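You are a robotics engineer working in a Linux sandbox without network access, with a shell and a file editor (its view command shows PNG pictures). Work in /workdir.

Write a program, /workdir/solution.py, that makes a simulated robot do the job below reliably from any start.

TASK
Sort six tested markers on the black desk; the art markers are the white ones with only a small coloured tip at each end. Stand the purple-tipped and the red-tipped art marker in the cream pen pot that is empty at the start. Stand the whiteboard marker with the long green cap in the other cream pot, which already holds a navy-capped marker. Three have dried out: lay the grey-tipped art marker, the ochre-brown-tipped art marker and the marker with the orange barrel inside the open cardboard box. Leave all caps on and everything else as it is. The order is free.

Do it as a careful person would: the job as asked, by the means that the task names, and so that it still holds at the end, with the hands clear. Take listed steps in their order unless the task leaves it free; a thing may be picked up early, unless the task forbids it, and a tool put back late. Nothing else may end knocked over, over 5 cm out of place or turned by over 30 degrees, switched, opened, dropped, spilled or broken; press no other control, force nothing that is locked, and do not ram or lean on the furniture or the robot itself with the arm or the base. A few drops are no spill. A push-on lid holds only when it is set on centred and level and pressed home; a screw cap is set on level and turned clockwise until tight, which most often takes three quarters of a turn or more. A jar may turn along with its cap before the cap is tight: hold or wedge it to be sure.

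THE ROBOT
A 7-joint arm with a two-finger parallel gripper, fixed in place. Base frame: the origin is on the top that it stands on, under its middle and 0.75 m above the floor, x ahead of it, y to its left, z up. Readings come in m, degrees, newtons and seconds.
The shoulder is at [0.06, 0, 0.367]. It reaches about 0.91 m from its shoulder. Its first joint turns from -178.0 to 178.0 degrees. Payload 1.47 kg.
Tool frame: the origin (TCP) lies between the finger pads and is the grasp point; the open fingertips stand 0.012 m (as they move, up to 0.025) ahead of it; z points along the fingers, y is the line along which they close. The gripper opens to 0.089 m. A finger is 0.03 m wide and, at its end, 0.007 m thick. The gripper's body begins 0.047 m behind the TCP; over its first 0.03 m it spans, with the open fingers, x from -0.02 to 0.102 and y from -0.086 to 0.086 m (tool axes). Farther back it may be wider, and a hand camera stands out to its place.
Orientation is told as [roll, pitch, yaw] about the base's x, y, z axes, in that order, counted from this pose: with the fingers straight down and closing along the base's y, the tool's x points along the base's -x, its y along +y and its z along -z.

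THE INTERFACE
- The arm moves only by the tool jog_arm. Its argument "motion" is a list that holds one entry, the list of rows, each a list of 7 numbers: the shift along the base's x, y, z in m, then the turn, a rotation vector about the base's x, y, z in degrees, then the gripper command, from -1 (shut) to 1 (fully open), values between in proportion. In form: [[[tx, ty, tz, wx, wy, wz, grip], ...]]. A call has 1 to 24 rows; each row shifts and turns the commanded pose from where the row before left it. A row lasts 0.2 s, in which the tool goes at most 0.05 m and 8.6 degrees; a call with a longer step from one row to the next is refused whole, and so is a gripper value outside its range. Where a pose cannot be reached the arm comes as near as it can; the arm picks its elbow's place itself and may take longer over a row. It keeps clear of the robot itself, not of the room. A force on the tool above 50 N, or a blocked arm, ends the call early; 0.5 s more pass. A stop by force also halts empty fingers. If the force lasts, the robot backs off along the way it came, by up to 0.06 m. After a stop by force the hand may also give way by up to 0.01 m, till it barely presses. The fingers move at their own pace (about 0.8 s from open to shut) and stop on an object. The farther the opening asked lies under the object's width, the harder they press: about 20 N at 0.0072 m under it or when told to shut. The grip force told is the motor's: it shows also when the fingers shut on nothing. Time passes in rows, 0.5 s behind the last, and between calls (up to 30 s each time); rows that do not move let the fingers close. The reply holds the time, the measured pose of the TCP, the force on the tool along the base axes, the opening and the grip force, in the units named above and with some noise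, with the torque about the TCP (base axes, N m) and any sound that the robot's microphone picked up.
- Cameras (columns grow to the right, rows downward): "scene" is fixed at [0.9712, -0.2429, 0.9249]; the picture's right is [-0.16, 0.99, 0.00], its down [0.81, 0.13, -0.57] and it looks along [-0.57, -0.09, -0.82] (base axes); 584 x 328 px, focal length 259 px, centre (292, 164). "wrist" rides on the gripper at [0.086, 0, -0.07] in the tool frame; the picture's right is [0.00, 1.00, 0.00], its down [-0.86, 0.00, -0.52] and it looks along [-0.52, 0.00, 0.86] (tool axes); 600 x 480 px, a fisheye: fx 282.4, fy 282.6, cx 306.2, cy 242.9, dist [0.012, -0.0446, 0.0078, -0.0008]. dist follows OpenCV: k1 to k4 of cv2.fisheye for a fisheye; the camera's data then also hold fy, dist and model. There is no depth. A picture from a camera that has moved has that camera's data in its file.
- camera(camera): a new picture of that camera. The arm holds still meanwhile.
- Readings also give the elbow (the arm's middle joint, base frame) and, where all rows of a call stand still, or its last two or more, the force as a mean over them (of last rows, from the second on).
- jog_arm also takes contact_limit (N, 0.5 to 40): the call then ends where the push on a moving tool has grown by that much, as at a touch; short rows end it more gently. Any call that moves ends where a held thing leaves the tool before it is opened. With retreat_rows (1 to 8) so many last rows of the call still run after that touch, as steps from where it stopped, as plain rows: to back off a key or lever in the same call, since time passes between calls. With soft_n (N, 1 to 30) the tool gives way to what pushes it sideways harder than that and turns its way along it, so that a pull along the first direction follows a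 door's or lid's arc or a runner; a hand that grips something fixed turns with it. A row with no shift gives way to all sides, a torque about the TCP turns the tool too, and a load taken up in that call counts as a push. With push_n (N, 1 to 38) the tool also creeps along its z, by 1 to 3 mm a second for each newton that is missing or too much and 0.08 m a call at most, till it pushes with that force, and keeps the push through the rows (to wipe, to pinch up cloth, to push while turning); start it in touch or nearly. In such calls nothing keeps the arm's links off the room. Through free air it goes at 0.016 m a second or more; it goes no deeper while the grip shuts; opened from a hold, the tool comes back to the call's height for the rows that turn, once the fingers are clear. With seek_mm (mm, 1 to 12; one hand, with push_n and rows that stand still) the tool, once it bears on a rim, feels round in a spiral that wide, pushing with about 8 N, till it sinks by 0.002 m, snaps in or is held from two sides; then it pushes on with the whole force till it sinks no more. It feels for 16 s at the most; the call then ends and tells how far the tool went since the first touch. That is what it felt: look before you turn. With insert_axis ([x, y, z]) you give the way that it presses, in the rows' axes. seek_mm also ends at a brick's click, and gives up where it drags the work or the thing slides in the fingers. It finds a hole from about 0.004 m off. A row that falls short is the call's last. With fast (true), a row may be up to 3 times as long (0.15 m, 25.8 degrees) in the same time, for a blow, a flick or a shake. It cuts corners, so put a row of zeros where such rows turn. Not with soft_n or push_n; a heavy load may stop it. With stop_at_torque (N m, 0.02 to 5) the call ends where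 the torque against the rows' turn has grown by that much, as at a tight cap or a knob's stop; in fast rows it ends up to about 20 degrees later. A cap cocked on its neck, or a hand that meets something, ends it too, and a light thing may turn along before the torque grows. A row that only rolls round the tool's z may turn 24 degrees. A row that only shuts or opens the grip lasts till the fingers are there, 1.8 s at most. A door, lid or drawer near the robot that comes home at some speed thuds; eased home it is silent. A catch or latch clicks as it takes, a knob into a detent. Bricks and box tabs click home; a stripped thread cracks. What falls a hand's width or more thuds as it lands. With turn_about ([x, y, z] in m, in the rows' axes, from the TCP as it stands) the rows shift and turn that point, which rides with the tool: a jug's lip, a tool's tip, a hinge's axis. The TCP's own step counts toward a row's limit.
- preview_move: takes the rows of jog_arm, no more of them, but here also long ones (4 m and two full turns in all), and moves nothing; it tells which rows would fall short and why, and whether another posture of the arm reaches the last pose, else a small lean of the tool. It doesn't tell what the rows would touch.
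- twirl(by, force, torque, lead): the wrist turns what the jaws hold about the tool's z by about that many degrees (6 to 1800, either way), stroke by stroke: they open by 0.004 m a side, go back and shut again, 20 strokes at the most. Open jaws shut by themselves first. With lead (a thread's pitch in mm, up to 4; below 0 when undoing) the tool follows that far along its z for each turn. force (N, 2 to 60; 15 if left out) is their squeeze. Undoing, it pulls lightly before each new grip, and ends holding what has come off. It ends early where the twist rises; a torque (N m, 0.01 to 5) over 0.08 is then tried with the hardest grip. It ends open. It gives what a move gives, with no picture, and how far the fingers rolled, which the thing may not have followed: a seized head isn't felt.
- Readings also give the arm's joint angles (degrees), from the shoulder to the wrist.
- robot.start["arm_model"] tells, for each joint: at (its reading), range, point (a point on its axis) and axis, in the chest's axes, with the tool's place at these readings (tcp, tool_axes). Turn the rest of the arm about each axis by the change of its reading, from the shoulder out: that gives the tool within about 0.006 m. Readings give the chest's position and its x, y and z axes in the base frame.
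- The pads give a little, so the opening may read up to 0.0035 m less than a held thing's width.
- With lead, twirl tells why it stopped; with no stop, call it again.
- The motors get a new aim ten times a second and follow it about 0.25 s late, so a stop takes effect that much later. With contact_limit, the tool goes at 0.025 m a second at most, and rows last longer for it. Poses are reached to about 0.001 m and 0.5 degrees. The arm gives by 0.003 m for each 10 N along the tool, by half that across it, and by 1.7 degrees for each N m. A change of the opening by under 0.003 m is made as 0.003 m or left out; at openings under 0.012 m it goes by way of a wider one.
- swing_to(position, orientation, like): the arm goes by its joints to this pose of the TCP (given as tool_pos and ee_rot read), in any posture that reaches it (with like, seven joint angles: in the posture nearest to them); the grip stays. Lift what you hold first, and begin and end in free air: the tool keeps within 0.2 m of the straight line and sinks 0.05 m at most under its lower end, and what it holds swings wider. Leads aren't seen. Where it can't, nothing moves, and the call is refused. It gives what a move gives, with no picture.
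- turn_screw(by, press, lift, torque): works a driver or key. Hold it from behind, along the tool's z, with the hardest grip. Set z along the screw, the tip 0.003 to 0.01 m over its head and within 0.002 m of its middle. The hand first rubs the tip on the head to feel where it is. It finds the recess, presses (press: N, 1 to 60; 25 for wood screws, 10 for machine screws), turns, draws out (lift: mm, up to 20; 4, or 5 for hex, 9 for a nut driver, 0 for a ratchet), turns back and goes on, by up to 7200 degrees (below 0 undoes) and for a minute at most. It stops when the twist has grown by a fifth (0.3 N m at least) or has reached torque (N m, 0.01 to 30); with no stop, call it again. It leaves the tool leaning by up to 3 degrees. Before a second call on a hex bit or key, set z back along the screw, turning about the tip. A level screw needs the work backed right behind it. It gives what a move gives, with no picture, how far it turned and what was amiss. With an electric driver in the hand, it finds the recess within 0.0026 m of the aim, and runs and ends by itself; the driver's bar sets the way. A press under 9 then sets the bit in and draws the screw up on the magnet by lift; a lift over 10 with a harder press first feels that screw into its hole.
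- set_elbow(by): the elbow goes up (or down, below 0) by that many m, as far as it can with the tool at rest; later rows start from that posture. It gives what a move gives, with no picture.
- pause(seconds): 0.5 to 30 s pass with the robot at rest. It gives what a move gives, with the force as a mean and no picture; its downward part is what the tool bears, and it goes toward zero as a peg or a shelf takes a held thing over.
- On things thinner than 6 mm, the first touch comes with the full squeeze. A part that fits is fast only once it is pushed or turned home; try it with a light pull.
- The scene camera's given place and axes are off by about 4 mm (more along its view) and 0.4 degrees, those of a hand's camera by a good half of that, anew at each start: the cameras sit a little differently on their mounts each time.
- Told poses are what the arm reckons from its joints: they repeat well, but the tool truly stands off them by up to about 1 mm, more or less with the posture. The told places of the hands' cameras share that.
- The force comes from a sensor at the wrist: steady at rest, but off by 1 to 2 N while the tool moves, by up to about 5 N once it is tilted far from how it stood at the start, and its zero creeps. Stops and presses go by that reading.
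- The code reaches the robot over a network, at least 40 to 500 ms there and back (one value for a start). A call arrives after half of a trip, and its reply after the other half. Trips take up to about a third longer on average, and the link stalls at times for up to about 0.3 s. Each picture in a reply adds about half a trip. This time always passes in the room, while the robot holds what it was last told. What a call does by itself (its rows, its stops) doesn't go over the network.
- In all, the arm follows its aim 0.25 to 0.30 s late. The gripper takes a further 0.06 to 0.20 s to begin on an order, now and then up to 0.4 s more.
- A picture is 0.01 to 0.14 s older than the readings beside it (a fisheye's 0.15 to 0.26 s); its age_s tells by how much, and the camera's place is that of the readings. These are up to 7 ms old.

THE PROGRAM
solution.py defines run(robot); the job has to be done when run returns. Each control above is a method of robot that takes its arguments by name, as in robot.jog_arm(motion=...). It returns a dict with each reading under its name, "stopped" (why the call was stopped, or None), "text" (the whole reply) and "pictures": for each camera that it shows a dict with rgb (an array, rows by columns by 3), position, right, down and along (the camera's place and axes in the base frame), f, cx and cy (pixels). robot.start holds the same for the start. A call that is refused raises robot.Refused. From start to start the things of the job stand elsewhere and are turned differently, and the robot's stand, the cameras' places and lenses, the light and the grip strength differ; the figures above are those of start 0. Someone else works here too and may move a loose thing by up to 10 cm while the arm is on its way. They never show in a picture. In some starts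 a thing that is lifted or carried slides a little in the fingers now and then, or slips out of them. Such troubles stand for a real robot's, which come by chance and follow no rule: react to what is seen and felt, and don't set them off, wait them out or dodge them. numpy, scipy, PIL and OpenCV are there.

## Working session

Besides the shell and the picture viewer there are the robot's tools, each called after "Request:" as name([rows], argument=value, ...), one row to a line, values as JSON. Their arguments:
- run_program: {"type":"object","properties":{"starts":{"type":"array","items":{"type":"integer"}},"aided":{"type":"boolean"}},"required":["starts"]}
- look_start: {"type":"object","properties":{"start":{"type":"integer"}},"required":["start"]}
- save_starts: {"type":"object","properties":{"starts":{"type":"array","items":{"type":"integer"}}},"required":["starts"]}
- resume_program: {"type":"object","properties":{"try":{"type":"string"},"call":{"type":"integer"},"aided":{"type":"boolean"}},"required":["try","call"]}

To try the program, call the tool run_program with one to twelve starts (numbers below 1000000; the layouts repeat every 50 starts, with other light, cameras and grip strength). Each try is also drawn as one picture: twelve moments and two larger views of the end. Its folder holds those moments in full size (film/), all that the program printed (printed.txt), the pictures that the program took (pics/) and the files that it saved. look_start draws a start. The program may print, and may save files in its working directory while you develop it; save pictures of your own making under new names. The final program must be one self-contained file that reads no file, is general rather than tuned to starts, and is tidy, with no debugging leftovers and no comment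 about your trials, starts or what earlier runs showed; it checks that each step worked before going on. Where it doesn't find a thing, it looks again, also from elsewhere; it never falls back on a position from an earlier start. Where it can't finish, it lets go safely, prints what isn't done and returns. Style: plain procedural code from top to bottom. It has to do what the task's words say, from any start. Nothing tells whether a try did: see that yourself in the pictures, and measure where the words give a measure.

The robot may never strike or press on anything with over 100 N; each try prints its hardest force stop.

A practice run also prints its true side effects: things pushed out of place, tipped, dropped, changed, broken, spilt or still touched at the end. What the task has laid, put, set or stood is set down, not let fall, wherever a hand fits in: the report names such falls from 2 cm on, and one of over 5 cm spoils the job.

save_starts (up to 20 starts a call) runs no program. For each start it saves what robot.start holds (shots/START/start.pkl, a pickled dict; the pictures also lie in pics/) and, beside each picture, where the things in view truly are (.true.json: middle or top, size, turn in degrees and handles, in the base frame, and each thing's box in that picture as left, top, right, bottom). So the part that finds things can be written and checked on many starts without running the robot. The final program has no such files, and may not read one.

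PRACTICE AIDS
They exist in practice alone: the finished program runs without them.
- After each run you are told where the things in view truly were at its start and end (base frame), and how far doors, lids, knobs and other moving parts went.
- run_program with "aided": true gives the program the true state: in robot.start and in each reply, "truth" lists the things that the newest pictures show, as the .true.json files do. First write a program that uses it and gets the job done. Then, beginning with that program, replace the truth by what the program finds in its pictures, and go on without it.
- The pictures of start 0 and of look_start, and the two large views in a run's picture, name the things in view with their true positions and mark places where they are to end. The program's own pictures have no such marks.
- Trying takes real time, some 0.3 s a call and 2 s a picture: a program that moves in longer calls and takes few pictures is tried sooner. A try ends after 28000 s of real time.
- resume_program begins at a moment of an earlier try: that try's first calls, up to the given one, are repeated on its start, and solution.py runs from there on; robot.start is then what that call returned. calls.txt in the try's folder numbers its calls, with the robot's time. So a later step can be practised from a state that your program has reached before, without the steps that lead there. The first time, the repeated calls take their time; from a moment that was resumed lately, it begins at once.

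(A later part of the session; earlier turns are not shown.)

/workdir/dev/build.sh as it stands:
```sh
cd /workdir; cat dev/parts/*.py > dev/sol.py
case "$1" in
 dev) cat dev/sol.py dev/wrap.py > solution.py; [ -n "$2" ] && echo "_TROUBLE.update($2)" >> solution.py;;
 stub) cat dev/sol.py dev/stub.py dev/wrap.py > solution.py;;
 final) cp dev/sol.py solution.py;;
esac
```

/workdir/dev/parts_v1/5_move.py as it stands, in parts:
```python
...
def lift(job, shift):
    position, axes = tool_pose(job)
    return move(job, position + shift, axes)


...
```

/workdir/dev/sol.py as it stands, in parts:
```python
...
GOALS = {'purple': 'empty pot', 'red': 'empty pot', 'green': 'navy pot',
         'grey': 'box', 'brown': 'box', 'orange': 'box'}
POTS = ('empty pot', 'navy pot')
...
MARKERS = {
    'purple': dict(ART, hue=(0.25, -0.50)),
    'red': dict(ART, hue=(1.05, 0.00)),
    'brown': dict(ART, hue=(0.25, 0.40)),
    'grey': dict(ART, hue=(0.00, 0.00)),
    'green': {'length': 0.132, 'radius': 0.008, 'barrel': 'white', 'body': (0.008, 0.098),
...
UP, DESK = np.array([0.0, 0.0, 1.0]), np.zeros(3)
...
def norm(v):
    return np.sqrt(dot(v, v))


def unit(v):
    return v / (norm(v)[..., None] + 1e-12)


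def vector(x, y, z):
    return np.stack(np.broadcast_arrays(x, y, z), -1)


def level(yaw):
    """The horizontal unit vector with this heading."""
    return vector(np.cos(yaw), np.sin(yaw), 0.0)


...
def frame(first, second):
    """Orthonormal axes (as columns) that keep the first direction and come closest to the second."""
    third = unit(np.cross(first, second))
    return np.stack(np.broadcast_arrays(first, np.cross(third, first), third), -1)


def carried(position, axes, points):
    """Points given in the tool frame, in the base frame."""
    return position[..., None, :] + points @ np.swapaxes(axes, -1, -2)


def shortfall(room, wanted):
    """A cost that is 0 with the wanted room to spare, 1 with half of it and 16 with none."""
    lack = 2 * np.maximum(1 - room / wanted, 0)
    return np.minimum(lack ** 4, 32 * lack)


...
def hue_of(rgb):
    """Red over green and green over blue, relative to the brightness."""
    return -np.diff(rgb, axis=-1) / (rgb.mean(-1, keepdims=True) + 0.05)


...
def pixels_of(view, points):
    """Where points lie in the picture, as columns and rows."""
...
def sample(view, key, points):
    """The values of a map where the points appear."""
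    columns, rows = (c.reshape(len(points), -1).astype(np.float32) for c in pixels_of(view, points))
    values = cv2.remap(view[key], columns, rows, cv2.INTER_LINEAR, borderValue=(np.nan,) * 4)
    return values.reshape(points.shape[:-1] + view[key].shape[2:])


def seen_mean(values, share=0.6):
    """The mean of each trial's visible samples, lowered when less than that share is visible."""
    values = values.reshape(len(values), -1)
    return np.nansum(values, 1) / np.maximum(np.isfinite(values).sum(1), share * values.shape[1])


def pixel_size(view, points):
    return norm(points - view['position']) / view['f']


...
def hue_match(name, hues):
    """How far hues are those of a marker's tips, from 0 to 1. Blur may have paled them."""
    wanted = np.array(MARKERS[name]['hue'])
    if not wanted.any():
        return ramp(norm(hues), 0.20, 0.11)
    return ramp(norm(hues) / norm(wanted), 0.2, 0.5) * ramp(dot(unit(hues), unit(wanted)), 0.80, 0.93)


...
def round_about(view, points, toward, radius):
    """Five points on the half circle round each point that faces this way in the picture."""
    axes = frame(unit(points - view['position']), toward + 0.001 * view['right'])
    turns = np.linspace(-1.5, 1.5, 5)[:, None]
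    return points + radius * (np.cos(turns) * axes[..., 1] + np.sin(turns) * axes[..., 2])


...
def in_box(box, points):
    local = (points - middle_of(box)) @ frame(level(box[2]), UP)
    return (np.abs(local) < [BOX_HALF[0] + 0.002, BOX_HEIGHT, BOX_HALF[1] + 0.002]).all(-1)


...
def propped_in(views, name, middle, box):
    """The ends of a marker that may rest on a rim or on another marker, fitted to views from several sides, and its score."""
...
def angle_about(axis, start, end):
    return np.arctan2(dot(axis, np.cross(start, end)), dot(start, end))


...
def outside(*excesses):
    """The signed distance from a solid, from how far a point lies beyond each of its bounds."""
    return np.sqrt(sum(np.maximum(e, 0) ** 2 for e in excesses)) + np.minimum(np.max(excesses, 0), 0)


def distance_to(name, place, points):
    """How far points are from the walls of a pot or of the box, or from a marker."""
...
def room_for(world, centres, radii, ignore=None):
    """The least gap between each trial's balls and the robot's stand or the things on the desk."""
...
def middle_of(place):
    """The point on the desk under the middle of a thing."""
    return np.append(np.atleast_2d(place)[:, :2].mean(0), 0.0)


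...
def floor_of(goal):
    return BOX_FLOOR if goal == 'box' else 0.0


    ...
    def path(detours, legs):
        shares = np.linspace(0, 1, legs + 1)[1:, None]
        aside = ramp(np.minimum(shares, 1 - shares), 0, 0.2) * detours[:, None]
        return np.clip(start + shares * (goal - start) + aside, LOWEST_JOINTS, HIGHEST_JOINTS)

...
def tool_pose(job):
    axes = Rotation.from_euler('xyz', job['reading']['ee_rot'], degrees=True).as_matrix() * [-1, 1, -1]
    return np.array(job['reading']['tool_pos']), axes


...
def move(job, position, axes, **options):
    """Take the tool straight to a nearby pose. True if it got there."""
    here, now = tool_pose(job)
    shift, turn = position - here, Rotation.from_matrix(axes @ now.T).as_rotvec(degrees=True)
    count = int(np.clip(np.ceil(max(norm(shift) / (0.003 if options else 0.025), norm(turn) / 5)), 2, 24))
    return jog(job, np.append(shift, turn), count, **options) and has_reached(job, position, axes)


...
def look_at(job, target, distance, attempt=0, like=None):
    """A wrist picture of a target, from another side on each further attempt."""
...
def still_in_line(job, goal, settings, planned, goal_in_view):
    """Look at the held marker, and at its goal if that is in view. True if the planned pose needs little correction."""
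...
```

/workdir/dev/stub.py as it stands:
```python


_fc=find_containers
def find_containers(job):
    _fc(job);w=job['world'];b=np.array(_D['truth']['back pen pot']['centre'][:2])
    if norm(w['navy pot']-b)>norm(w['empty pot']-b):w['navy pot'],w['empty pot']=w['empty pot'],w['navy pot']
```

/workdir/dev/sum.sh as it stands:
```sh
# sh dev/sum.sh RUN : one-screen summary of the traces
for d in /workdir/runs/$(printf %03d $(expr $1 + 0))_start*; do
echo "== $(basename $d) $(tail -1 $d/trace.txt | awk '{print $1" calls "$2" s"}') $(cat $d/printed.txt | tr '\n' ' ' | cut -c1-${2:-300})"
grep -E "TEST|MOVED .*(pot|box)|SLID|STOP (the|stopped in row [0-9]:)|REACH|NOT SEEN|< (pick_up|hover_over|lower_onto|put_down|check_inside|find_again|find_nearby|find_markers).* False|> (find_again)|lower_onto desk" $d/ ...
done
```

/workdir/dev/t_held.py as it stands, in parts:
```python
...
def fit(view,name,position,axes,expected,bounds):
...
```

```bash
cd /workdir; python - <<'E'
import sys; sys.path.insert(0,'dev'); from ed import sub
sub('1','''        cv2.circle(blind, np.rint(pixels_of(picture, centre)).astype(int).tolist(), int(radius / pixel_size(picture, centre)), 1, -1)
''','''        pixel = np.rint(pixels_of(picture, centre)).astype(int).tolist()
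        cv2.circle(blind, pixel, int(radius / pixel_size(picture, centre)), 1, -1)
''')
sub('1','''    outward = level(facing + np.hstack([0.8 * limb * steps[::2], limb * np.sign(steps), np.pi + (np.pi - limb) * steps]))
''','''    front, sides, back = 0.8 * limb * steps[::2], limb * np.sign(steps), np.pi + (np.pi - limb) * steps
    outward = level(facing + np.hstack([front, sides, back]))
''')
sub('1','''    on, over, beyond = (seen_mean(hue_match(name, hue_of(sample(view, 'rgb', round_about(view, head, along, size * radius)))))
                        for size in (-0.55, 0.55, 1.4))
''','''    arcs = [round_about(view, head, along, size * radius) for size in (-0.55, 0.55, 1.4)]
    on, over, beyond = (seen_mean(hue_match(name, hue_of(sample(view, 'rgb', arc)))) for arc in arcs)
''')
sub('2','''    ring = vector(grid[:, 0], grid[:, 1], height)[:, None] + np.linspace(0.015, 0.038, 8)[:, None] * level(2.4 * np.arange(8))
    return grid[np.concatenate([seen_mean(sample(view, key, part), 0.3) for part in np.array_split(ring, 4)]) > share]
''','''    spiral = np.linspace(0.015, 0.038, 8)[:, None] * level(2.4 * np.arange(8))
    probes = vector(grid[:, 0], grid[:, 1], height)[:, None] + spiral
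    return grid[np.concatenate([seen_mean(sample(view, key, part), 0.3) for part in np.array_split(probes, 4)]) > share]
''')
sub('2','''    """The ends of a marker that may rest on a rim or on another marker, fitted to views from several sides, and its score."""''',
'''    """The ends of a marker that may rest on a rim or on another marker, fitted to several views, and its score."""''')
sub('2','''        if score > 0.6 and in_box(box, ends).all() and all(distance_to(name, other, ends.mean(0)) > 0.002 for other in found):
''','''        distinct = all(distance_to(name, other, ends.mean(0)) > 0.002 for other in found)
        if score > 0.6 and distinct and in_box(box, ends).all():
''')
sub('3','''LOWEST_JOINTS, HIGHEST_JOINTS = np.radians([[-175, -116, -175, 0, -175, -80, -175], [175, 118, 175, 176, 175, 125, 175]])
''','''LOWEST_JOINTS = np.radians([-175, -116, -175, 0, -175, -80, -175])
HIGHEST_JOINTS = np.radians([175, 118, 175, 176, 175, 125, 175])
WRIST_SWIVELS = np.radians([0, 3, -3, 7, -7, 12, -12, 20, -20, 32, -32, 48, -48, 70, -70, 95, -95,
                            125, -125, 160, -160, 180])
''')
sub('3','''    swivel = np.radians([0, 3, -3, 7, -7, 12, -12, 20, -20, 32, -32, 48, -48, 70, -70, 95, -95, 125, -125, 160, -160, 180])
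    offset = np.cos(swivel)[:, None] * sides[..., 1] + np.sin(swivel)[:, None] * sides[..., 2]
''','''    offset = np.cos(WRIST_SWIVELS)[:, None] * sides[..., 1] + np.sin(WRIST_SWIVELS)[:, None] * sides[..., 2]
''')
sub('3','''FINGER_BALLS = np.array([[0.0035, 0.0035, 0.0035], [0.009, 0.0035, 0.0035], [0.017, 0.007, 0.007], [0.027, 0.007, 0.007],
                         [0.037, 0.007, 0.007], [0.050, 0.013, 0.009], [0.061, 0.024, 0.010], [0.072, 0.040, 0.013]])
HAND_BALLS = np.array([[0, y, z, r] for y in (-0.028, 0, 0.028) for z, r in ((-0.073, 0.033), (-0.10, 0.038), (-0.135, 0.042))]
''','''FINGER_BALLS = np.array([[0.0035, 0.0035, 0.0035], [0.009, 0.0035, 0.0035], [0.017, 0.007, 0.007],
                         [0.027, 0.007, 0.007], [0.037, 0.007, 0.007], [0.050, 0.013, 0.009],
                         [0.061, 0.024, 0.010], [0.072, 0.040, 0.013]])
HAND_BALLS = np.array([[0, y, z, r] for y in (-0.028, 0, 0.028)
                       for z, r in ((-0.073, 0.033), (-0.10, 0.038), (-0.135, 0.042))]
''')
sub('3','''    gaps = np.minimum(outside(np.abs(x) - 0.143, np.abs(y - 0.04) - 0.175, z - 0.107), np.hypot(x + 0.085, y - 0.16) - 0.035)
''','''    stand = outside(np.abs(x) - 0.143, np.abs(y - 0.04) - 0.175, z - 0.107)
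    gaps = np.minimum(stand, np.hypot(x + 0.085, y - 0.16) - 0.035)
''')
sub('4','''    return np.maximum(strain, top_strain) + np.max(crowded, 0) + shortfall(3 - np.abs(joints - top_joints)[:, 3:].max(1), 1.5)
''','''    wrist_flip = shortfall(3 - np.abs(joints - top_joints)[:, 3:].max(1), 1.5)
    return np.maximum(strain, top_strain) + np.max(crowded, 0) + wrist_flip
''')
sub('4','''        middle = [x, y, floor_of(goal) + MARKERS[name]['radius']] + settings[:, :1] * level(yaw) + settings[:, 1:2] * level(yaw + np.pi / 2)
''','''        offset = settings[:, :1] * level(yaw) + settings[:, 1:2] * level(yaw + np.pi / 2)
        middle = [x, y, floor_of(goal) + MARKERS[name]['radius']] + offset
''')
sub('4','''    axes = frame(along, across) @ np.swapaxes(frame(unit(in_hand[:, 1] - in_hand[:, 0]), np.array([0.0, 1.0, 0.0])), 1, 2)
''','''    axes = frame(along, across) @ np.swapaxes(frame(unit(in_hand[:, 1] - in_hand[:, 0]), Y_AXIS), 1, 2)
''')
sub('4','''frame(ray, np.array([0.0, 1.0, 0.0]))''','''frame(ray, Y_AXIS)''')
sub('3','''angle_about(UP, np.array([0.0, 1.0, 0.0]), shoulder_axis)''','''angle_about(UP, Y_AXIS, shoulder_axis)''')
sub('0','''UP, DESK = np.array([0.0, 0.0, 1.0]), np.zeros(3)
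''','''UP, Y_AXIS = np.array([0.0, 0.0, 1.0]), np.array([0.0, 1.0, 0.0])
DESK = np.zeros(3)
''')
sub('2','''Rotation.from_rotvec(np.outer(turn, [0, -1, 0])).as_matrix()
        return ends + pivot + sink[:, None, None] * np.cross(along, [0, 1, 0]) + aside[:, None, None] * [0, 1, 0]''','''Rotation.from_rotvec(np.outer(turn, -Y_AXIS)).as_matrix()
        return ends + pivot + sink[:, None, None] * np.cross(along, Y_AXIS) + aside[:, None, None] * Y_AXIS''')
sub('2','''- [0, change[3], 0]''','''- change[3] * Y_AXIS''')
sub('4','''    room = np.min([room_for(job['world'], centres + share * lift[:, None], radius, name) for share in (0, 0.2, 0.45)], 0)
''','''    room = np.min([room_for(job['world'], centres + share * lift[:, None], radius, name)
                   for share in (0, 0.2, 0.45)], 0)
''')
sub('4','''        return cost + shortfall(room, 0.008) + (settings[:, 4] / 0.6) ** 2 + more_to_come * (0.04 - np.abs(settings[:, 1])) / 0.015
''','''        in_the_way = more_to_come * (0.04 - np.abs(settings[:, 1])) / 0.015
        return cost + shortfall(room, 0.008) + (settings[:, 4] / 0.6) ** 2 + in_the_way
''')
sub('4','''    more_to_come = sum(GOALS[other] == goal and other not in job['inside'] for other in GOALS) > 1
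    if goal in POTS:
        return cost + shortfall(room, 0.014) + (norm(settings[:, 4:] - settings[:, :2]) / 0.05) ** 2
    if goal == 'box':
''','''    if goal in POTS:
        return cost + shortfall(room, 0.014) + (norm(settings[:, 4:] - settings[:, :2]) / 0.05) ** 2
    if goal == 'box':
        more_to_come = sum(GOALS[other] == goal and other not in job['inside'] for other in GOALS) > 1
''')
sub('5','''    """Keep a reply. False if the call was stopped or the held marker has left the fingers, which is then taken to lie under them."""''',
'''    """Keep a reply. False if the call was stopped or the held marker is lost; it is then taken to lie below."""''')
sub('5','''        job['world'][name] = job['world'][name] + middle_of(carried(*tool_pose(job), job['in hand'])) - middle_of(job['world'][name])
''','''        below = middle_of(carried(*tool_pose(job), job['in hand']))
        job['world'][name] = job['world'][name] - middle_of(job['world'][name]) + below
''')
sub('6','''        picture = look_at(job, before + (0.1 if goal in POTS else 0.02) * UP, 0.3 if job['held'] else 0.24, attempt, like)
''','''        target = before + (0.1 if goal in POTS else 0.02) * UP
        picture = look_at(job, target, 0.3 if job['held'] else 0.24, attempt, like)
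''')
sub('6','''    ends, score = max((propped_in(views[k:] + views[:k], name, place, job['world']['box']) for k in range(2)), key=lambda fit: fit[1])
''','''    fits = [propped_in(views[first:] + views[:first], name, place, job['world']['box']) for first in range(2)]
    ends, score = max(fits, key=lambda fit: fit[1])
''')
sub('7','''    for share, drawn, height in ((1, -gap, 0.035), (1, -gap, 0), (0.7, 0.03, 0), (0.45, 0.015 + pull / 2, 0), (0.2, pull, 0)):
''','''    stages = (1, -gap, 0.035), (1, -gap, 0), (0.7, 0.03, 0), (0.45, 0.015 + pull / 2, 0), (0.2, pull, 0)
    for share, drawn, height in stages:
''')
sub('7','''    ready = move(job, position + 0.68 * rise, axes, contact_limit=3) and still_in_line(job, goal, settings, planned, goal != 'desk')
''','''    ready = (move(job, position + 0.68 * rise, axes, contact_limit=3)
             and still_in_line(job, goal, settings, planned, goal != 'desk'))
''')
sub('7','''    return min((name for name in GOALS if name not in job['inside'] and job['setbacks'][name] < 7), key=rank, default=None)
''','''    left = [name for name in GOALS if name not in job['inside'] and job['setbacks'][name] < 7]
    return min(left, key=rank, default=None)
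''')
E
sh dev/build.sh dev "drop=0.05"; python dev/unused.py; awk 'length>120' dev/sol.py; python -c "
import sys;sys.path.insert(0,'dev');import sol"
```

```text
unused top ['run']
twice []
outside undefined {'excesses'}
jog undefined {'options'}
move undefined {'options'}
```

Request:
run_program(starts=[253,256,262,264,267,274], aided=true)

```text
start 253: the program ran to its end; ended at 979 s after 530 calls; force stops 0; side effects: none; picture: runs/020_start253/film.png
truly, at the start (base frame, m): purple-tipped art marker middle [0.64, 0.07, 0.007], turned 0.0 degrees; front pen pot middle [0.899, 0.233, 0.057], turned 24.0 degrees; green-capped Fernsteep whiteboard marker middle [0.73, 0.082, 0.008], turned 0.0 degrees; back pen pot middle [0.807, 0.378, 0.057], turned 20.0 degrees; brown-tipped art marker middle [0.82, 0.03, 0.007], turned 0.0 degrees; cardboard box top [0.223, 0.092, 0.003], turned -53.0 degrees; orange permanent marker middle [0.56, 0.082, 0.008], turned 0.0 degrees; grey-tipped art marker middle [0.89, 0.03, 0.007], turned 0.0 degrees; red-tipped art marker middle [0.69, -0.06, 0.007], turned 90.0 degrees; cardboard box middle [0.223, 0.092, 0.023], turned -53.0 degrees; marker cap middle [0.56, 0.143, 0.008], turned 0.0 degrees; paper sheet middle [0.548, 0.278, 0.001], its own corners [[0.4, 0.173, 0.0], [0.697, 0.174, 0.002], [0.696, 0.383, 0.002], [0.399, 0.383, 0.001]], 100% lying open; spare paper sheet middle [0.55, 0.275, 0.0], its own corners [[0.4, 0.173, 0.0], [0.697, 0.168, 0.0], [0.701, 0.378, 0.0], [0.404, 0.383, 0.0]], 100% lying open; chisel end cap middle [0.438, 0.4, 0.007], turned -176.0 degrees; chisel end cap middle [0.454, 0.4, 0.007], turned -176.0 degrees; black-capped Inkwold whiteboard marker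 middle [0.367, 0.446, 0.008], turned 4.0 degrees
truly, at the end (base frame, m): purple-tipped art marker middle [0.882, 0.246, 0.076], turned -86.0 degrees; front pen pot middle [0.899, 0.234, 0.057], turned 24.0 degrees; green-capped Fernsteep whiteboard marker middle [0.806, 0.397, 0.064], turned -32.0 degrees; back pen pot middle [0.807, 0.378, 0.057], turned 20.0 degrees; brown-tipped art marker middle [0.225, 0.095, 0.011], turned 40.0 degrees; cardboard box top [0.226, 0.094, 0.003], turned -53.0 degrees; orange permanent marker middle [0.209, 0.077, 0.012], turned 39.0 degrees; grey-tipped art marker middle [0.236, 0.105, 0.011], turned -140.0 degrees; red-tipped art marker middle [1.052, 0.076, 0.007], turned 166.0 degrees; fine end cap middle [0.863, 0.256, 0.133], turned -86.0 degrees; chisel end cap middle [0.9, 0.235, 0.02], turned 94.0 degrees; chisel end cap middle [1.038, 0.017, 0.007], turned -14.0 degrees; navy-capped Dolmiska whiteboard marker middle [0.823, 0.378, 0.066], turned 0.0 degrees; marker cap middle [0.831, 0.403, 0.118], turned 0.0 degrees; marker cap middle [0.816, 0.411, 0.115], turned -32.0 degrees; spare paper sheet middle [0.55, 0.275, 0.0], its own corners [[0.4, 0.173, 0.0], [0.697, 0.168, 0.0], [0.701, 0.378, 0.0], [0.404, 0.383, 0.0]], 100% lying open
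Not done: the red marker was not seen in the empty pot.
Not done: the grey marker was not seen in the box.
cpu 142 real 1143

start 256: the program ran to its end; ended at 463 s after 237 calls; force stops 0; side effects: none; picture: runs/020_start256/film.png
truly, at the start (base frame, m): purple-tipped art marker middle [0.64, 0.07, 0.007], turned 0.0 degrees; front pen pot middle [0.915, 0.214, 0.057], turned -130.0 degrees; green-capped Fernsteep whiteboard marker middle [0.73, 0.082, 0.008], turned 0.0 degrees; back pen pot middle [0.807, 0.378, 0.057], turned 20.0 degrees; brown-tipped art marker middle [0.82, 0.03, 0.007], turned 0.0 degrees; cardboard box top [0.292, 0.12, 0.003], turned 97.0 degrees; orange permanent marker middle [0.56, 0.082, 0.008], turned 0.0 degrees; grey-tipped art marker middle [0.89, 0.03, 0.007], turned 0.0 degrees; red-tipped art marker middle [0.69, -0.06, 0.007], turned 90.0 degrees; fine end cap middle [0.63, -0.06, 0.007], turned 90.0 degrees
truly, at the end (base frame, m): front pen pot middle [0.915, 0.214, 0.057], turned -130.0 degrees; green-capped Fernsteep whiteboard marker middle [0.808, 0.378, 0.074], turned 97.0 degrees; back pen pot middle [0.808, 0.378, 0.057], turned 20.0 degrees; brown-tipped art marker middle [0.313, 0.124, 0.011], turned -175.0 degrees; cardboard box top [0.294, 0.12, 0.003], turned 96.0 degrees; orange permanent marker middle [0.265, 0.12, 0.012], turned -174.0 degrees; grey-tipped art marker middle [0.283, 0.12, 0.011], turned -174.0 degrees; red-tipped art marker middle [0.901, 0.209, 0.073], turned -108.0 degrees; chisel end cap middle [0.307, 0.183, 0.011], turned 5.0 degrees; chisel end cap middle [0.277, 0.179, 0.011], turned 6.0 degrees; cardboard box middle [0.294, 0.12, 0.023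], turned 96.0 degrees; fine end cap middle [0.318, 0.064, 0.011], turned -175.0 degrees; fine end cap middle [0.29, 0.06, 0.011], turned -174.0 degrees; marker cap middle [0.272, 0.06, 0.012], turned -174.0 degrees; chisel end cap middle [0.438, 0.4, 0.007], turned -176.0 degrees; black-capped Inkwold whiteboard marker middle [0.367, 0.446, 0.008], turned 4.0 degrees
cpu 51 real 543

start 262: the program ran to its end; ended at 783 s after 441 calls; force stops 0; side effects: none; picture: runs/020_start262/film.png
truly, at the start (base frame, m): purple-tipped art marker middle [0.54, 0.07, 0.007], turned 0.0 degrees; front pen pot middle [0.744, 0.186, 0.057], turned 134.0 degrees; green-capped Fernsteep whiteboard marker middle [0.63, 0.082, 0.008], turned 0.0 degrees; back pen pot middle [0.707, 0.378, 0.057], turned 20.0 degrees; brown-tipped art marker middle [0.72, 0.03, 0.007], turned 0.0 degrees; cardboard box top [0.314, -0.026, 0.003], turned -40.0 degrees; orange permanent marker middle [0.46, 0.082, 0.008], turned 0.0 degrees; grey-tipped art marker middle [0.79, 0.03, 0.007], turned 0.0 degrees; red-tipped art marker middle [0.59, -0.06, 0.007], turned 90.0 degrees; fine end cap middle [0.53, -0.06, 0.007], turned 90.0 degrees; cardboard box middle [0.314, -0.026, 0.023], turned -40.0 degrees; chisel end cap middle [0.54, 0.01, 0.007], turned 180.0 degrees; chisel end cap middle [0.65, -0.06, 0.007], turned -90.0 degrees
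truly, at the end (base frame, m): purple-tipped art marker middle [0.765, 0.189, 0.079], turned -70.0 degrees; front pen pot middle [0.744, 0.186, 0.057], turned 134.0 degrees; green-capped Fernsteep whiteboard marker middle [0.793, 0.591, 0.008], turned -155.0 degrees; back pen pot middle [0.707, 0.378, 0.057], turned 20.0 degrees; brown-tipped art marker middle [0.325, -0.01, 0.011], turned -132.0 degrees; cardboard box top [0.312, -0.028, 0.003], turned -40.0 degrees; orange permanent marker middle [0.296, -0.04, 0.012], turned 48.0 degrees; grey-tipped art marker middle [0.285, -0.059, 0.011], turned 50.0 degrees; red-tipped art marker middle [0.736, 0.178, 0.079], turned -67.0 degrees; marker cap middle [0.731, 0.403, 0.118], turned 0.0 degrees; navy-capped Dolmiska whiteboard marker middle [0.723, 0.378, 0.066], turned 0.0 degrees; marker cap middle [0.607, 0.505, 0.008], turned -175.0 degrees; black-capped Inkwold pocket-clip whiteboard marker middle [0.61, 0.455, 0.008], turned -176.0 degrees; marker cap middle [0.576, 0.499, 0.009], turned 2.0 degrees; marker cap middle [0.56, 0.505, 0.009], turned 1.0 degrees; red-capped Inkwold pocket-clip whiteboard marker middle [0.578, 0.449, 0.008], turned 2.0 degrees
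Not done: the green marker was not seen in the navy pot.
Not done: the orange marker was not seen in the box.
cpu 164 real 974

start 264: the program ran to its end; ended at 399 s after 217 calls; force stops 0; side effects: none; picture: runs/020_start264/film.png
truly, at the start (base frame, m): purple-tipped art marker middle [0.51, 0.23, 0.007], turned 180.0 degrees; front pen pot middle [0.303, 0.103, 0.057], turned 150.0 degrees; green-capped Fernsteep whiteboard marker middle [0.42, 0.217, 0.008], turned 180.0 degrees; back pen pot middle [0.342, -0.078, 0.057], turned -160.0 degrees; brown-tipped art marker middle [0.33, 0.27, 0.007], turned 180.0 degrees; cardboard box top [0.845, 0.199, 0.003], turned 60.0 degrees; orange permanent marker middle [0.59, 0.217, 0.008], turned 180.0 degrees; grey-tipped art marker middle [0.26, 0.27, 0.007], turned 180.0 degrees; red-tipped art marker middle [0.46, 0.36, 0.007], turned -90.0 degrees; marker cap middle [0.319, -0.103, 0.118], turned 180.0 degrees; marker cap middle [0.42, 0.164, 0.008], turned 180.0 degrees; fine end cap middle [0.33, 0.21, 0.007], turned 180.0 degrees; navy-capped Dolmiska whiteboard marker middle [0.327, -0.078, 0.066], turned 180.0 degrees; fine end cap middle [0.26, 0.21, 0.007], turned 180.0 degrees; fine end cap middle [0.51, 0.17, 0.007], turned 180.0 degrees; chisel end cap middle [0.33, 0.33, 0.007], turned 0.0 degrees
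truly, at the end (base frame, m): purple-tipped art marker middle [0.291, 0.117, 0.076], turned -105.0 degrees; front pen pot middle [0.303, 0.103, 0.057], turned 150.0 degrees; green-capped Fernsteep whiteboard marker middle [0.345, -0.079, 0.065], turned 88.0 degrees; back pen pot middle [0.342, -0.078, 0.057], turned -160.0 degrees; brown-tipped art marker middle [0.855, 0.193, 0.011], turned -32.0 degrees; cardboard box top [0.843, 0.201, 0.003], turned 59.0 degrees; orange permanent marker middle [0.869, 0.184, 0.012], turned -32.0 degrees; grey-tipped art marker middle [0.828, 0.205, 0.011], turned -32.0 degrees; red-tipped art marker middle [0.296, 0.082, 0.077], turned 65.0 degrees; chisel end cap middle [0.284, 0.139, 0.131], turned 75.0 degrees; fine end cap middle [0.278, 0.07, 0.133], turned 65.0 degrees; chisel end cap middle [0.314, 0.094, 0.021], turned -115.0 degrees; marker cap middle [0.331, -0.078, 0.116], turned 88.0 degrees; marker cap middle [0.318, -0.103, 0.118], turned -179.0 degrees; navy-capped Dolmiska whiteboard marker middle [0.327, -0.078, 0.066], turned -179.0 degrees; spare paper sheet middle [0.6, 0.025, 0.0], its own corners [[0.75, 0.127, 0.0], [0.453, 0.132, 0.0], [0.449, -0.078, 0.0], [0.746, -0.083, 0.0]], 100% lying open
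cpu 48 real 483

start 267: the program ran to its end; ended at 466 s after 242 calls; force stops 0; side effects: none; picture: runs/020_start267/film.png
truly, at the start (base frame, m): purple-tipped art marker middle [0.54, 0.07, 0.007], turned 0.0 degrees; front pen pot middle [0.761, 0.228, 0.057], turned 35.0 degrees; green-capped Fernsteep whiteboard marker middle [0.63, 0.082, 0.008], turned 0.0 degrees; back pen pot middle [0.707, 0.378, 0.057], turned 20.0 degrees; brown-tipped art marker middle [0.72, 0.03, 0.007], turned 0.0 degrees; cardboard box top [0.324, 0.014, 0.003], turned 8.0 degrees; orange permanent marker middle [0.46, 0.082, 0.008], turned 0.0 degrees; grey-tipped art marker middle [0.79, 0.03, 0.007], turned 0.0 degrees; red-tipped art marker middle [0.59, -0.06, 0.007], turned 90.0 degrees; chisel end cap middle [0.338, 0.4, 0.007], turned -176.0 degrees; chisel end cap middle [0.354, 0.4, 0.007], turned -176.0 degrees; chisel end cap middle [0.386, 0.401, 0.007], turned -177.0 degrees; navy-capped Dolmiska whiteboard marker middle [0.285, 0.448, 0.008], turned 4.0 degrees; black-capped Inkwold whiteboard marker middle [0.267, 0.446, 0.008], turned 4.0 degrees; chisel end cap middle [0.402, 0.401, 0.007], turned -178.0 degrees; teal-tipped art marker middle [0.333, 0.46, 0.007], turned 4.0 degrees
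truly, at the end (base frame, m): purple-tipped art marker middle [0.775, 0.22, 0.079], turned -70.0 degrees; front pen pot middle [0.761, 0.228, 0.057], turned 35.0 degrees; green-capped Fernsteep whiteboard marker middle [0.709, 0.363, 0.061], turned 63.0 degrees; back pen pot middle [0.707, 0.377, 0.057], turned 20.0 degrees; brown-tipped art marker middle [0.327, -0.009, 0.011], turned 97.0 degrees; cardboard box top [0.325, 0.015, 0.003], turned 8.0 degrees; orange permanent marker middle [0.317, 0.037, 0.012], turned -81.0 degrees; grey-tipped art marker middle [0.325, 0.012, 0.012], turned -84.0 degrees; red-tipped art marker middle [0.751, 0.232, 0.079], turned -72.0 degrees; chisel end cap middle [0.386, -0.002, 0.011], turned -83.0 degrees; fine end cap middle [0.385, 0.018, 0.012], turned -84.0 degrees; cardboard box middle [0.325, 0.015, 0.023], turned 8.0 degrees; marker cap middle [0.377, 0.047, 0.012], turned -81.0 degrees; fine end cap middle [0.267, -0.017, 0.011], turned 97.0 degrees; chisel end cap middle [0.265, 0.006, 0.012], turned 96.0 degrees; spare paper sheet middle [0.45, 0.275, 0.0], its own corners [[0.3, 0.173, 0.0], [0.597, 0.168, 0.0], [0.601, 0.378, 0.0], [0.304, 0.383, 0.0]], 100% lying open
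cpu 63 real 544

start 274: the program ran to its end; ended at 561 s after 279 calls; force stops 0; side effects: none; picture: runs/020_start274/film.png
truly, at the start (base frame, m): purple-tipped art marker middle [0.51, 0.28, 0.007], turned 180.0 degrees; front pen pot middle [0.307, 0.114, 0.057], turned -180.0 degrees; green-capped Fernsteep whiteboard marker middle [0.42, 0.267, 0.008], turned 180.0 degrees; back pen pot middle [0.343, -0.028, 0.057], turned -160.0 degrees; brown-tipped art marker middle [0.33, 0.32, 0.007], turned 180.0 degrees; cardboard box top [0.82, 0.341, 0.003], turned 17.0 degrees; orange permanent marker middle [0.59, 0.267, 0.008], turned 180.0 degrees; grey-tipped art marker middle [0.26, 0.32, 0.007], turned 180.0 degrees; red-tipped art marker middle [0.46, 0.41, 0.007], turned -90.0 degrees; chisel end cap middle [0.4, 0.41, 0.007], turned 90.0 degrees; chisel end cap middle [0.33, 0.38, 0.007], turned 0.0 degrees; chisel end cap middle [0.51, 0.34, 0.007], turned 0.0 degrees; fine end cap middle [0.33, 0.26, 0.007], turned 180.0 degrees; marker cap middle [0.42, 0.214, 0.008], turned 180.0 degrees; fine end cap middle [0.52, 0.41, 0.007], turned -90.0 degrees; chisel end cap middle [0.26, 0.38, 0.007], turned 0.0 degrees
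truly, at the end (base frame, m): purple-tipped art marker middle [0.298, 0.135, 0.076], turned 30.0 degrees; front pen pot middle [0.303, 0.115, 0.057], turned 176.0 degrees; green-capped Fernsteep whiteboard marker middle [0.348, -0.033, 0.064], turned 142.0 degrees; back pen pot middle [0.343, -0.028, 0.057], turned -160.0 degrees; brown-tipped art marker middle [0.818, 0.348, 0.011], turned -72.0 degrees; cardboard box top [0.82, 0.339, 0.003], turned 16.0 degrees; orange permanent marker middle [0.812, 0.364, 0.012], turned -72.0 degrees; grey-tipped art marker middle [0.827, 0.32, 0.011], turned -75.0 degrees; red-tipped art marker middle [0.303, 0.101, 0.08], turned -75.0 degrees; chisel end cap middle [0.303, 0.101, 0.14], turned 105.0 degrees; fine end cap middle [0.288, 0.154, 0.133], turned 30.0 degrees; marker cap middle [0.333, -0.038, 0.115], turned 142.0 degrees; navy-capped Dolmiska whiteboard marker middle [0.327, -0.028, 0.066], turned -180.0 degrees; chisel end cap middle [0.308, 0.116, 0.02], turned -150.0 degrees; chisel end cap middle [0.504, -0.051, 0.007], turned 1.0 degrees; black-capped Inkwold pocket-clip whiteboard marker middle [0.454, -0.105, 0.008], turned -179.0 degrees
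cpu 69 real 692
```

```bash
cd /workdir; sh dev/sum.sh 20 200 40
```

```text
== 020_start253 526 calls 978.5 s Not done: the red marker was not seen in the empty pot. Not done: the grey marker was not seen in the box. cpu 142 real 1143 
 34 60.4 TESTDROP orange [0.415 0.133 0.19 ]
 34 60.4 swing [0.415 0.133 0.19 ] [ 36 8 -10 130 -12 60 -10] w 0.0000 STOP the held thing left the tool (test)
 36 67.3 < put_down box False 
 36 67.3 > find_again orange
136 277.5 TESTDROP red [0.884 0.2 0.319]
136 277.5 swing [0.884 0.2 0.319] [ 15 70 -1 24 -8 50 -102] w 0.0000 OFF [ -1 16 3 -30 -2 13 0] STOP the held thing left the tool 
136 285.3 < lower_onto empty pot False 
136 285.3 < put_down empty pot False 
136 285.3 > find_again red
270 572.7 < note_contents box None orange ERR mm [-4 0 -1] yaw -0.4 tilt 90/90 brown ERR mm [-4.3 1.1 -0.7] yaw -1.1 tilt 90/90 gr
273 576.5 < note_contents box None orange ERR mm [-2.4 -0.8 -1 ] yaw 1.0 tilt 90/90 brown ERR mm [-2.2 1.5 -0.7] yaw -1.0 tilt 90/
276 580.4 < note_contents box None orange ERR mm [-3.2 -0.7 -1 ] yaw -0.0 tilt 90/90 brown ERR mm [-4.7 0.3 -0.7] yaw -1.1 tilt 90
276 580.4 < check_inside grey box False 
276 580.4 > find_again grey
290 598.4 < find_nearby grey False ERR mm [-1.9 1 10.6] yaw -0.4 tilt 90/90
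293 606.4 < note_contents box None orange ERR mm [-5 0.3 -1 ] yaw -0.5 tilt 90/90 brown ERR mm [-4.9 1.4 -0.7] yaw -1.3 tilt 90/90
296 610.4 < note_contents box None orange ERR mm [-3.2 0.1 -1 ] yaw 1.0 tilt 90/90 brown ERR mm [-2.4 1.6 -0.7] yaw -1.1 tilt 90/9
299 614.2 < note_contents box None orange ERR mm [-3.5 -0.8 -1 ] yaw -0.1 tilt 90/90 brown ERR mm [-4.8 0.6 -0.7] yaw -1.2 tilt 90
299 614.2 < check_inside grey box False 
334 668.7 < find_markers False 
334 668.7 < find_again grey False 
334 668.7 > find_again red
346 687.9 > find_again red
358 709.0 > find_again red
370 728.8 > find_again grey
384 752.7 < find_nearby grey False ERR mm [-1.9 1 10.6] yaw -0.4 tilt 90/90
387 760.2 < note_contents box None orange ERR mm [-5.8 -3.2 -1 ] yaw -0.6 tilt 90/90 brown ERR mm [-5.9 -2.3 -0.7] yaw -1.1 tilt 9
390 764.2 < note_contents box None orange ERR mm [-5.7 -4.7 -1 ] yaw 1.0 tilt 90/90 brown ERR mm [-5.9 -2.3 -0.7] yaw -0.6 tilt 90
393 768.0 < note_contents box None orange ERR mm [-5.9 -5.2 -1 ] yaw -0.6 tilt 90/90 brown ERR mm [-5.9 -3.6 -0.7] yaw -1.0 tilt 9
393 768.0 < check_inside grey box False 
429 822.2 < find_markers False 
429 822.2 < find_again grey False 
429 822.2 > find_again red
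441 840.0 > find_again red
453 859.4 > find_again red
465 879.2 > find_again grey
481 908.0 < find_nearby grey False ERR mm [-1.9 1 10.6] yaw -0.4 tilt 90/90
484 916.2 < note_contents box None orange ERR mm [-5.5 -2.9 -1 ] yaw -1.2 tilt 90/90 brown ERR mm [-5.6 -1.8 -0.7] yaw -1.1 tilt 9
487 920.0 < note_contents box None orange ERR mm [-5.8 -3.1 -1 ] yaw 0.8 tilt 90/90 brown ERR mm [-5.9 -0.7 -0.7] yaw -0.6 tilt 90
490 924.0 < note_contents box None orange ERR mm [-5.5 -5.4 -1 ] yaw -1.5 tilt 90/90 brown ERR mm [-5.6 -4.3 -0.7] yaw -1.0 tilt 9
== 020_start256 237 calls 462.3 s cpu 51 real 543 
== 020_start262 431 calls 782.4 s Not done: the green marker was not seen in the navy pot. Not done: the orange marker was not seen in the box. cpu 164 real 974 
 32 48.8 TESTDROP orange [0.472 0.031 0.19 ]
 32 48.8 swing [0.472 0.031 0.19 ] [ 14 7 -7 131 -6 50 -20] w 0.0000 STOP the held thing left the tool (test)
 34 54.9 < put_down box False 
 34 54.9 > find_again orange
 62 107.3 TESTDROP orange [ 0.296 -0.031 0.131]
 62 107.3 swing [ 0.296 -0.031 0.131] [ -10 -8 4 163 -3 40 -140] w 0.0000 STOP the held thing left the tool (test)
 62 113.3 < lower_onto box False 
 62 113.3 < put_down box False 
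 62 113.3 > find_again orange
145 277.8 TESTDROP green [0.655 0.117 0.182]
145 277.8 swing [0.655 0.117 0.182] [ -1 42 10 80 9 66 -53] w 0.0000 STOP the held thing left the tool (test)
147 285.5 < put_down navy pot False 
147 285.5 > find_again green
179 343.2 TESTDROP green [0.656 0.403 0.295]
179 343.2 swing [0.656 0.403 0.295] [ 5 43 28 78 36 48 95] w 0.0000 OFF [ -3 -13 2 22 7 -9 -5] STOP the held thing left the tool (
179 348.0 < lower_onto navy pot False 
179 348.0 < put_down navy pot False 
179 348.0 > find_again green
253 487.8 TESTDROP grey [ 0.759 -0.008 0.153]
253 487.8 jog [ 0.759 -0.008 0.153] [ 6 60 -8 54 -4 67 94] w 0.0000 F [-0.2 -0.2 0.8] STOP the held thing left the tool (test) 
253 492.8 < pick_up grey False 
253 492.8 > find_again grey
294 566.1 > find_again orange
306 580.8 > find_again orange
318 600.7 > find_again green
332 625.0 > find_again green
344 642.3 > find_again orange
361 669.0 > find_again orange
374 690.4 > find_again green
388 713.8 > find_again green
400 732.2 > find_again orange
417 759.5 > find_again green
== 020_start264 215 calls 399.1 s cpu 48 real 483 
196 369.1 TESTDROP red [0.321 0.083 0.319]
196 369.1 swing [0.321 0.083 0.319] [ -6 5 3 122 23 106 22] w 0.0000 STOP the held thing left the tool (test)
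196 374.0 < lower_onto empty pot False 
196 374.0 < put_down empty pot False 
196 374.0 > find_again red
212 392.2 < find_nearby red False ERR mm [ 4.4 12.7 -69.7] yaw 25.2 tilt 90/21
== 020_start267 238 calls 465.8 s cpu 63 real 544 
 30 47.4 TESTDROP orange [0.491 0.136 0.152]
 30 47.4 jog [0.491 0.136 0.152] [ 10 13 6 134 14 32 -87] w 0.0000 F [-0.7 0.8 0.2] STOP the held thing left the tool (test) 
 30 52.3 < pick_up orange False 
 30 52.3 > find_again orange
145 281.7 TESTDROP green [0.677 0.4 0.284]
145 281.7 swing [0.677 0.4 0.284] [31 66 -5 23 13 84 68] w 0.0000 OFF [ 7 17 -14 -31 12 13 -1] STOP the held thing left the tool (
145 289.3 < lower_onto navy pot False 
145 289.3 < put_down navy pot False 
145 289.3 > find_again green
159 305.5 < find_nearby green False ERR mm [-14.8 29.1 -53 ] yaw -62.6 tilt 90/28
== 020_start274 273 calls 560.0 s cpu 69 real 692 
157 324.1 TESTDROP purple [0.356 0.05 0.316]
157 324.1 swing [0.356 0.05 0.316] [ 25 -10 -14 128 -3 88 -118] w 0.0000 STOP the held thing left the tool (test)
159 331.6 < put_down empty pot False 
159 331.6 > find_again purple
172 348.0 < find_nearby purple False ERR mm [-169.3 -52.7 0.3] yaw -53.0 tilt 90/90
175 355.9 < note_contents empty pot None purple NOT SEEN
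178 360.2 < note_contents empty pot None purple NOT SEEN
181 364.6 < note_contents empty pot None purple NOT SEEN
181 364.6 < check_inside purple empty pot False 
198 398.2 TESTDROP purple [0.334 0.079 0.311]
198 398.2 swing [0.334 0.079 0.311] [ 28 -1 -10 122 -2 98 -59] w 0.0000 STOP the held thing left the tool (test)
198 406.0 < lower_onto empty pot False 
198 406.0 < put_down empty pot False 
198 406.0 > find_again purple
211 422.8 < find_nearby purple False ERR mm [ 11.1 -38.5 -68.7] yaw 30.7 tilt 90/22
226 458.4 TESTDROP red [0.454 0.364 0.242]
226 458.4 swing [0.454 0.364 0.242] [ 33 39 8 76 5 90 -53] w 0.0000 STOP the held thing left the tool (test)
228 467.4 < put_down empty pot False 
228 467.4 > find_again red
```

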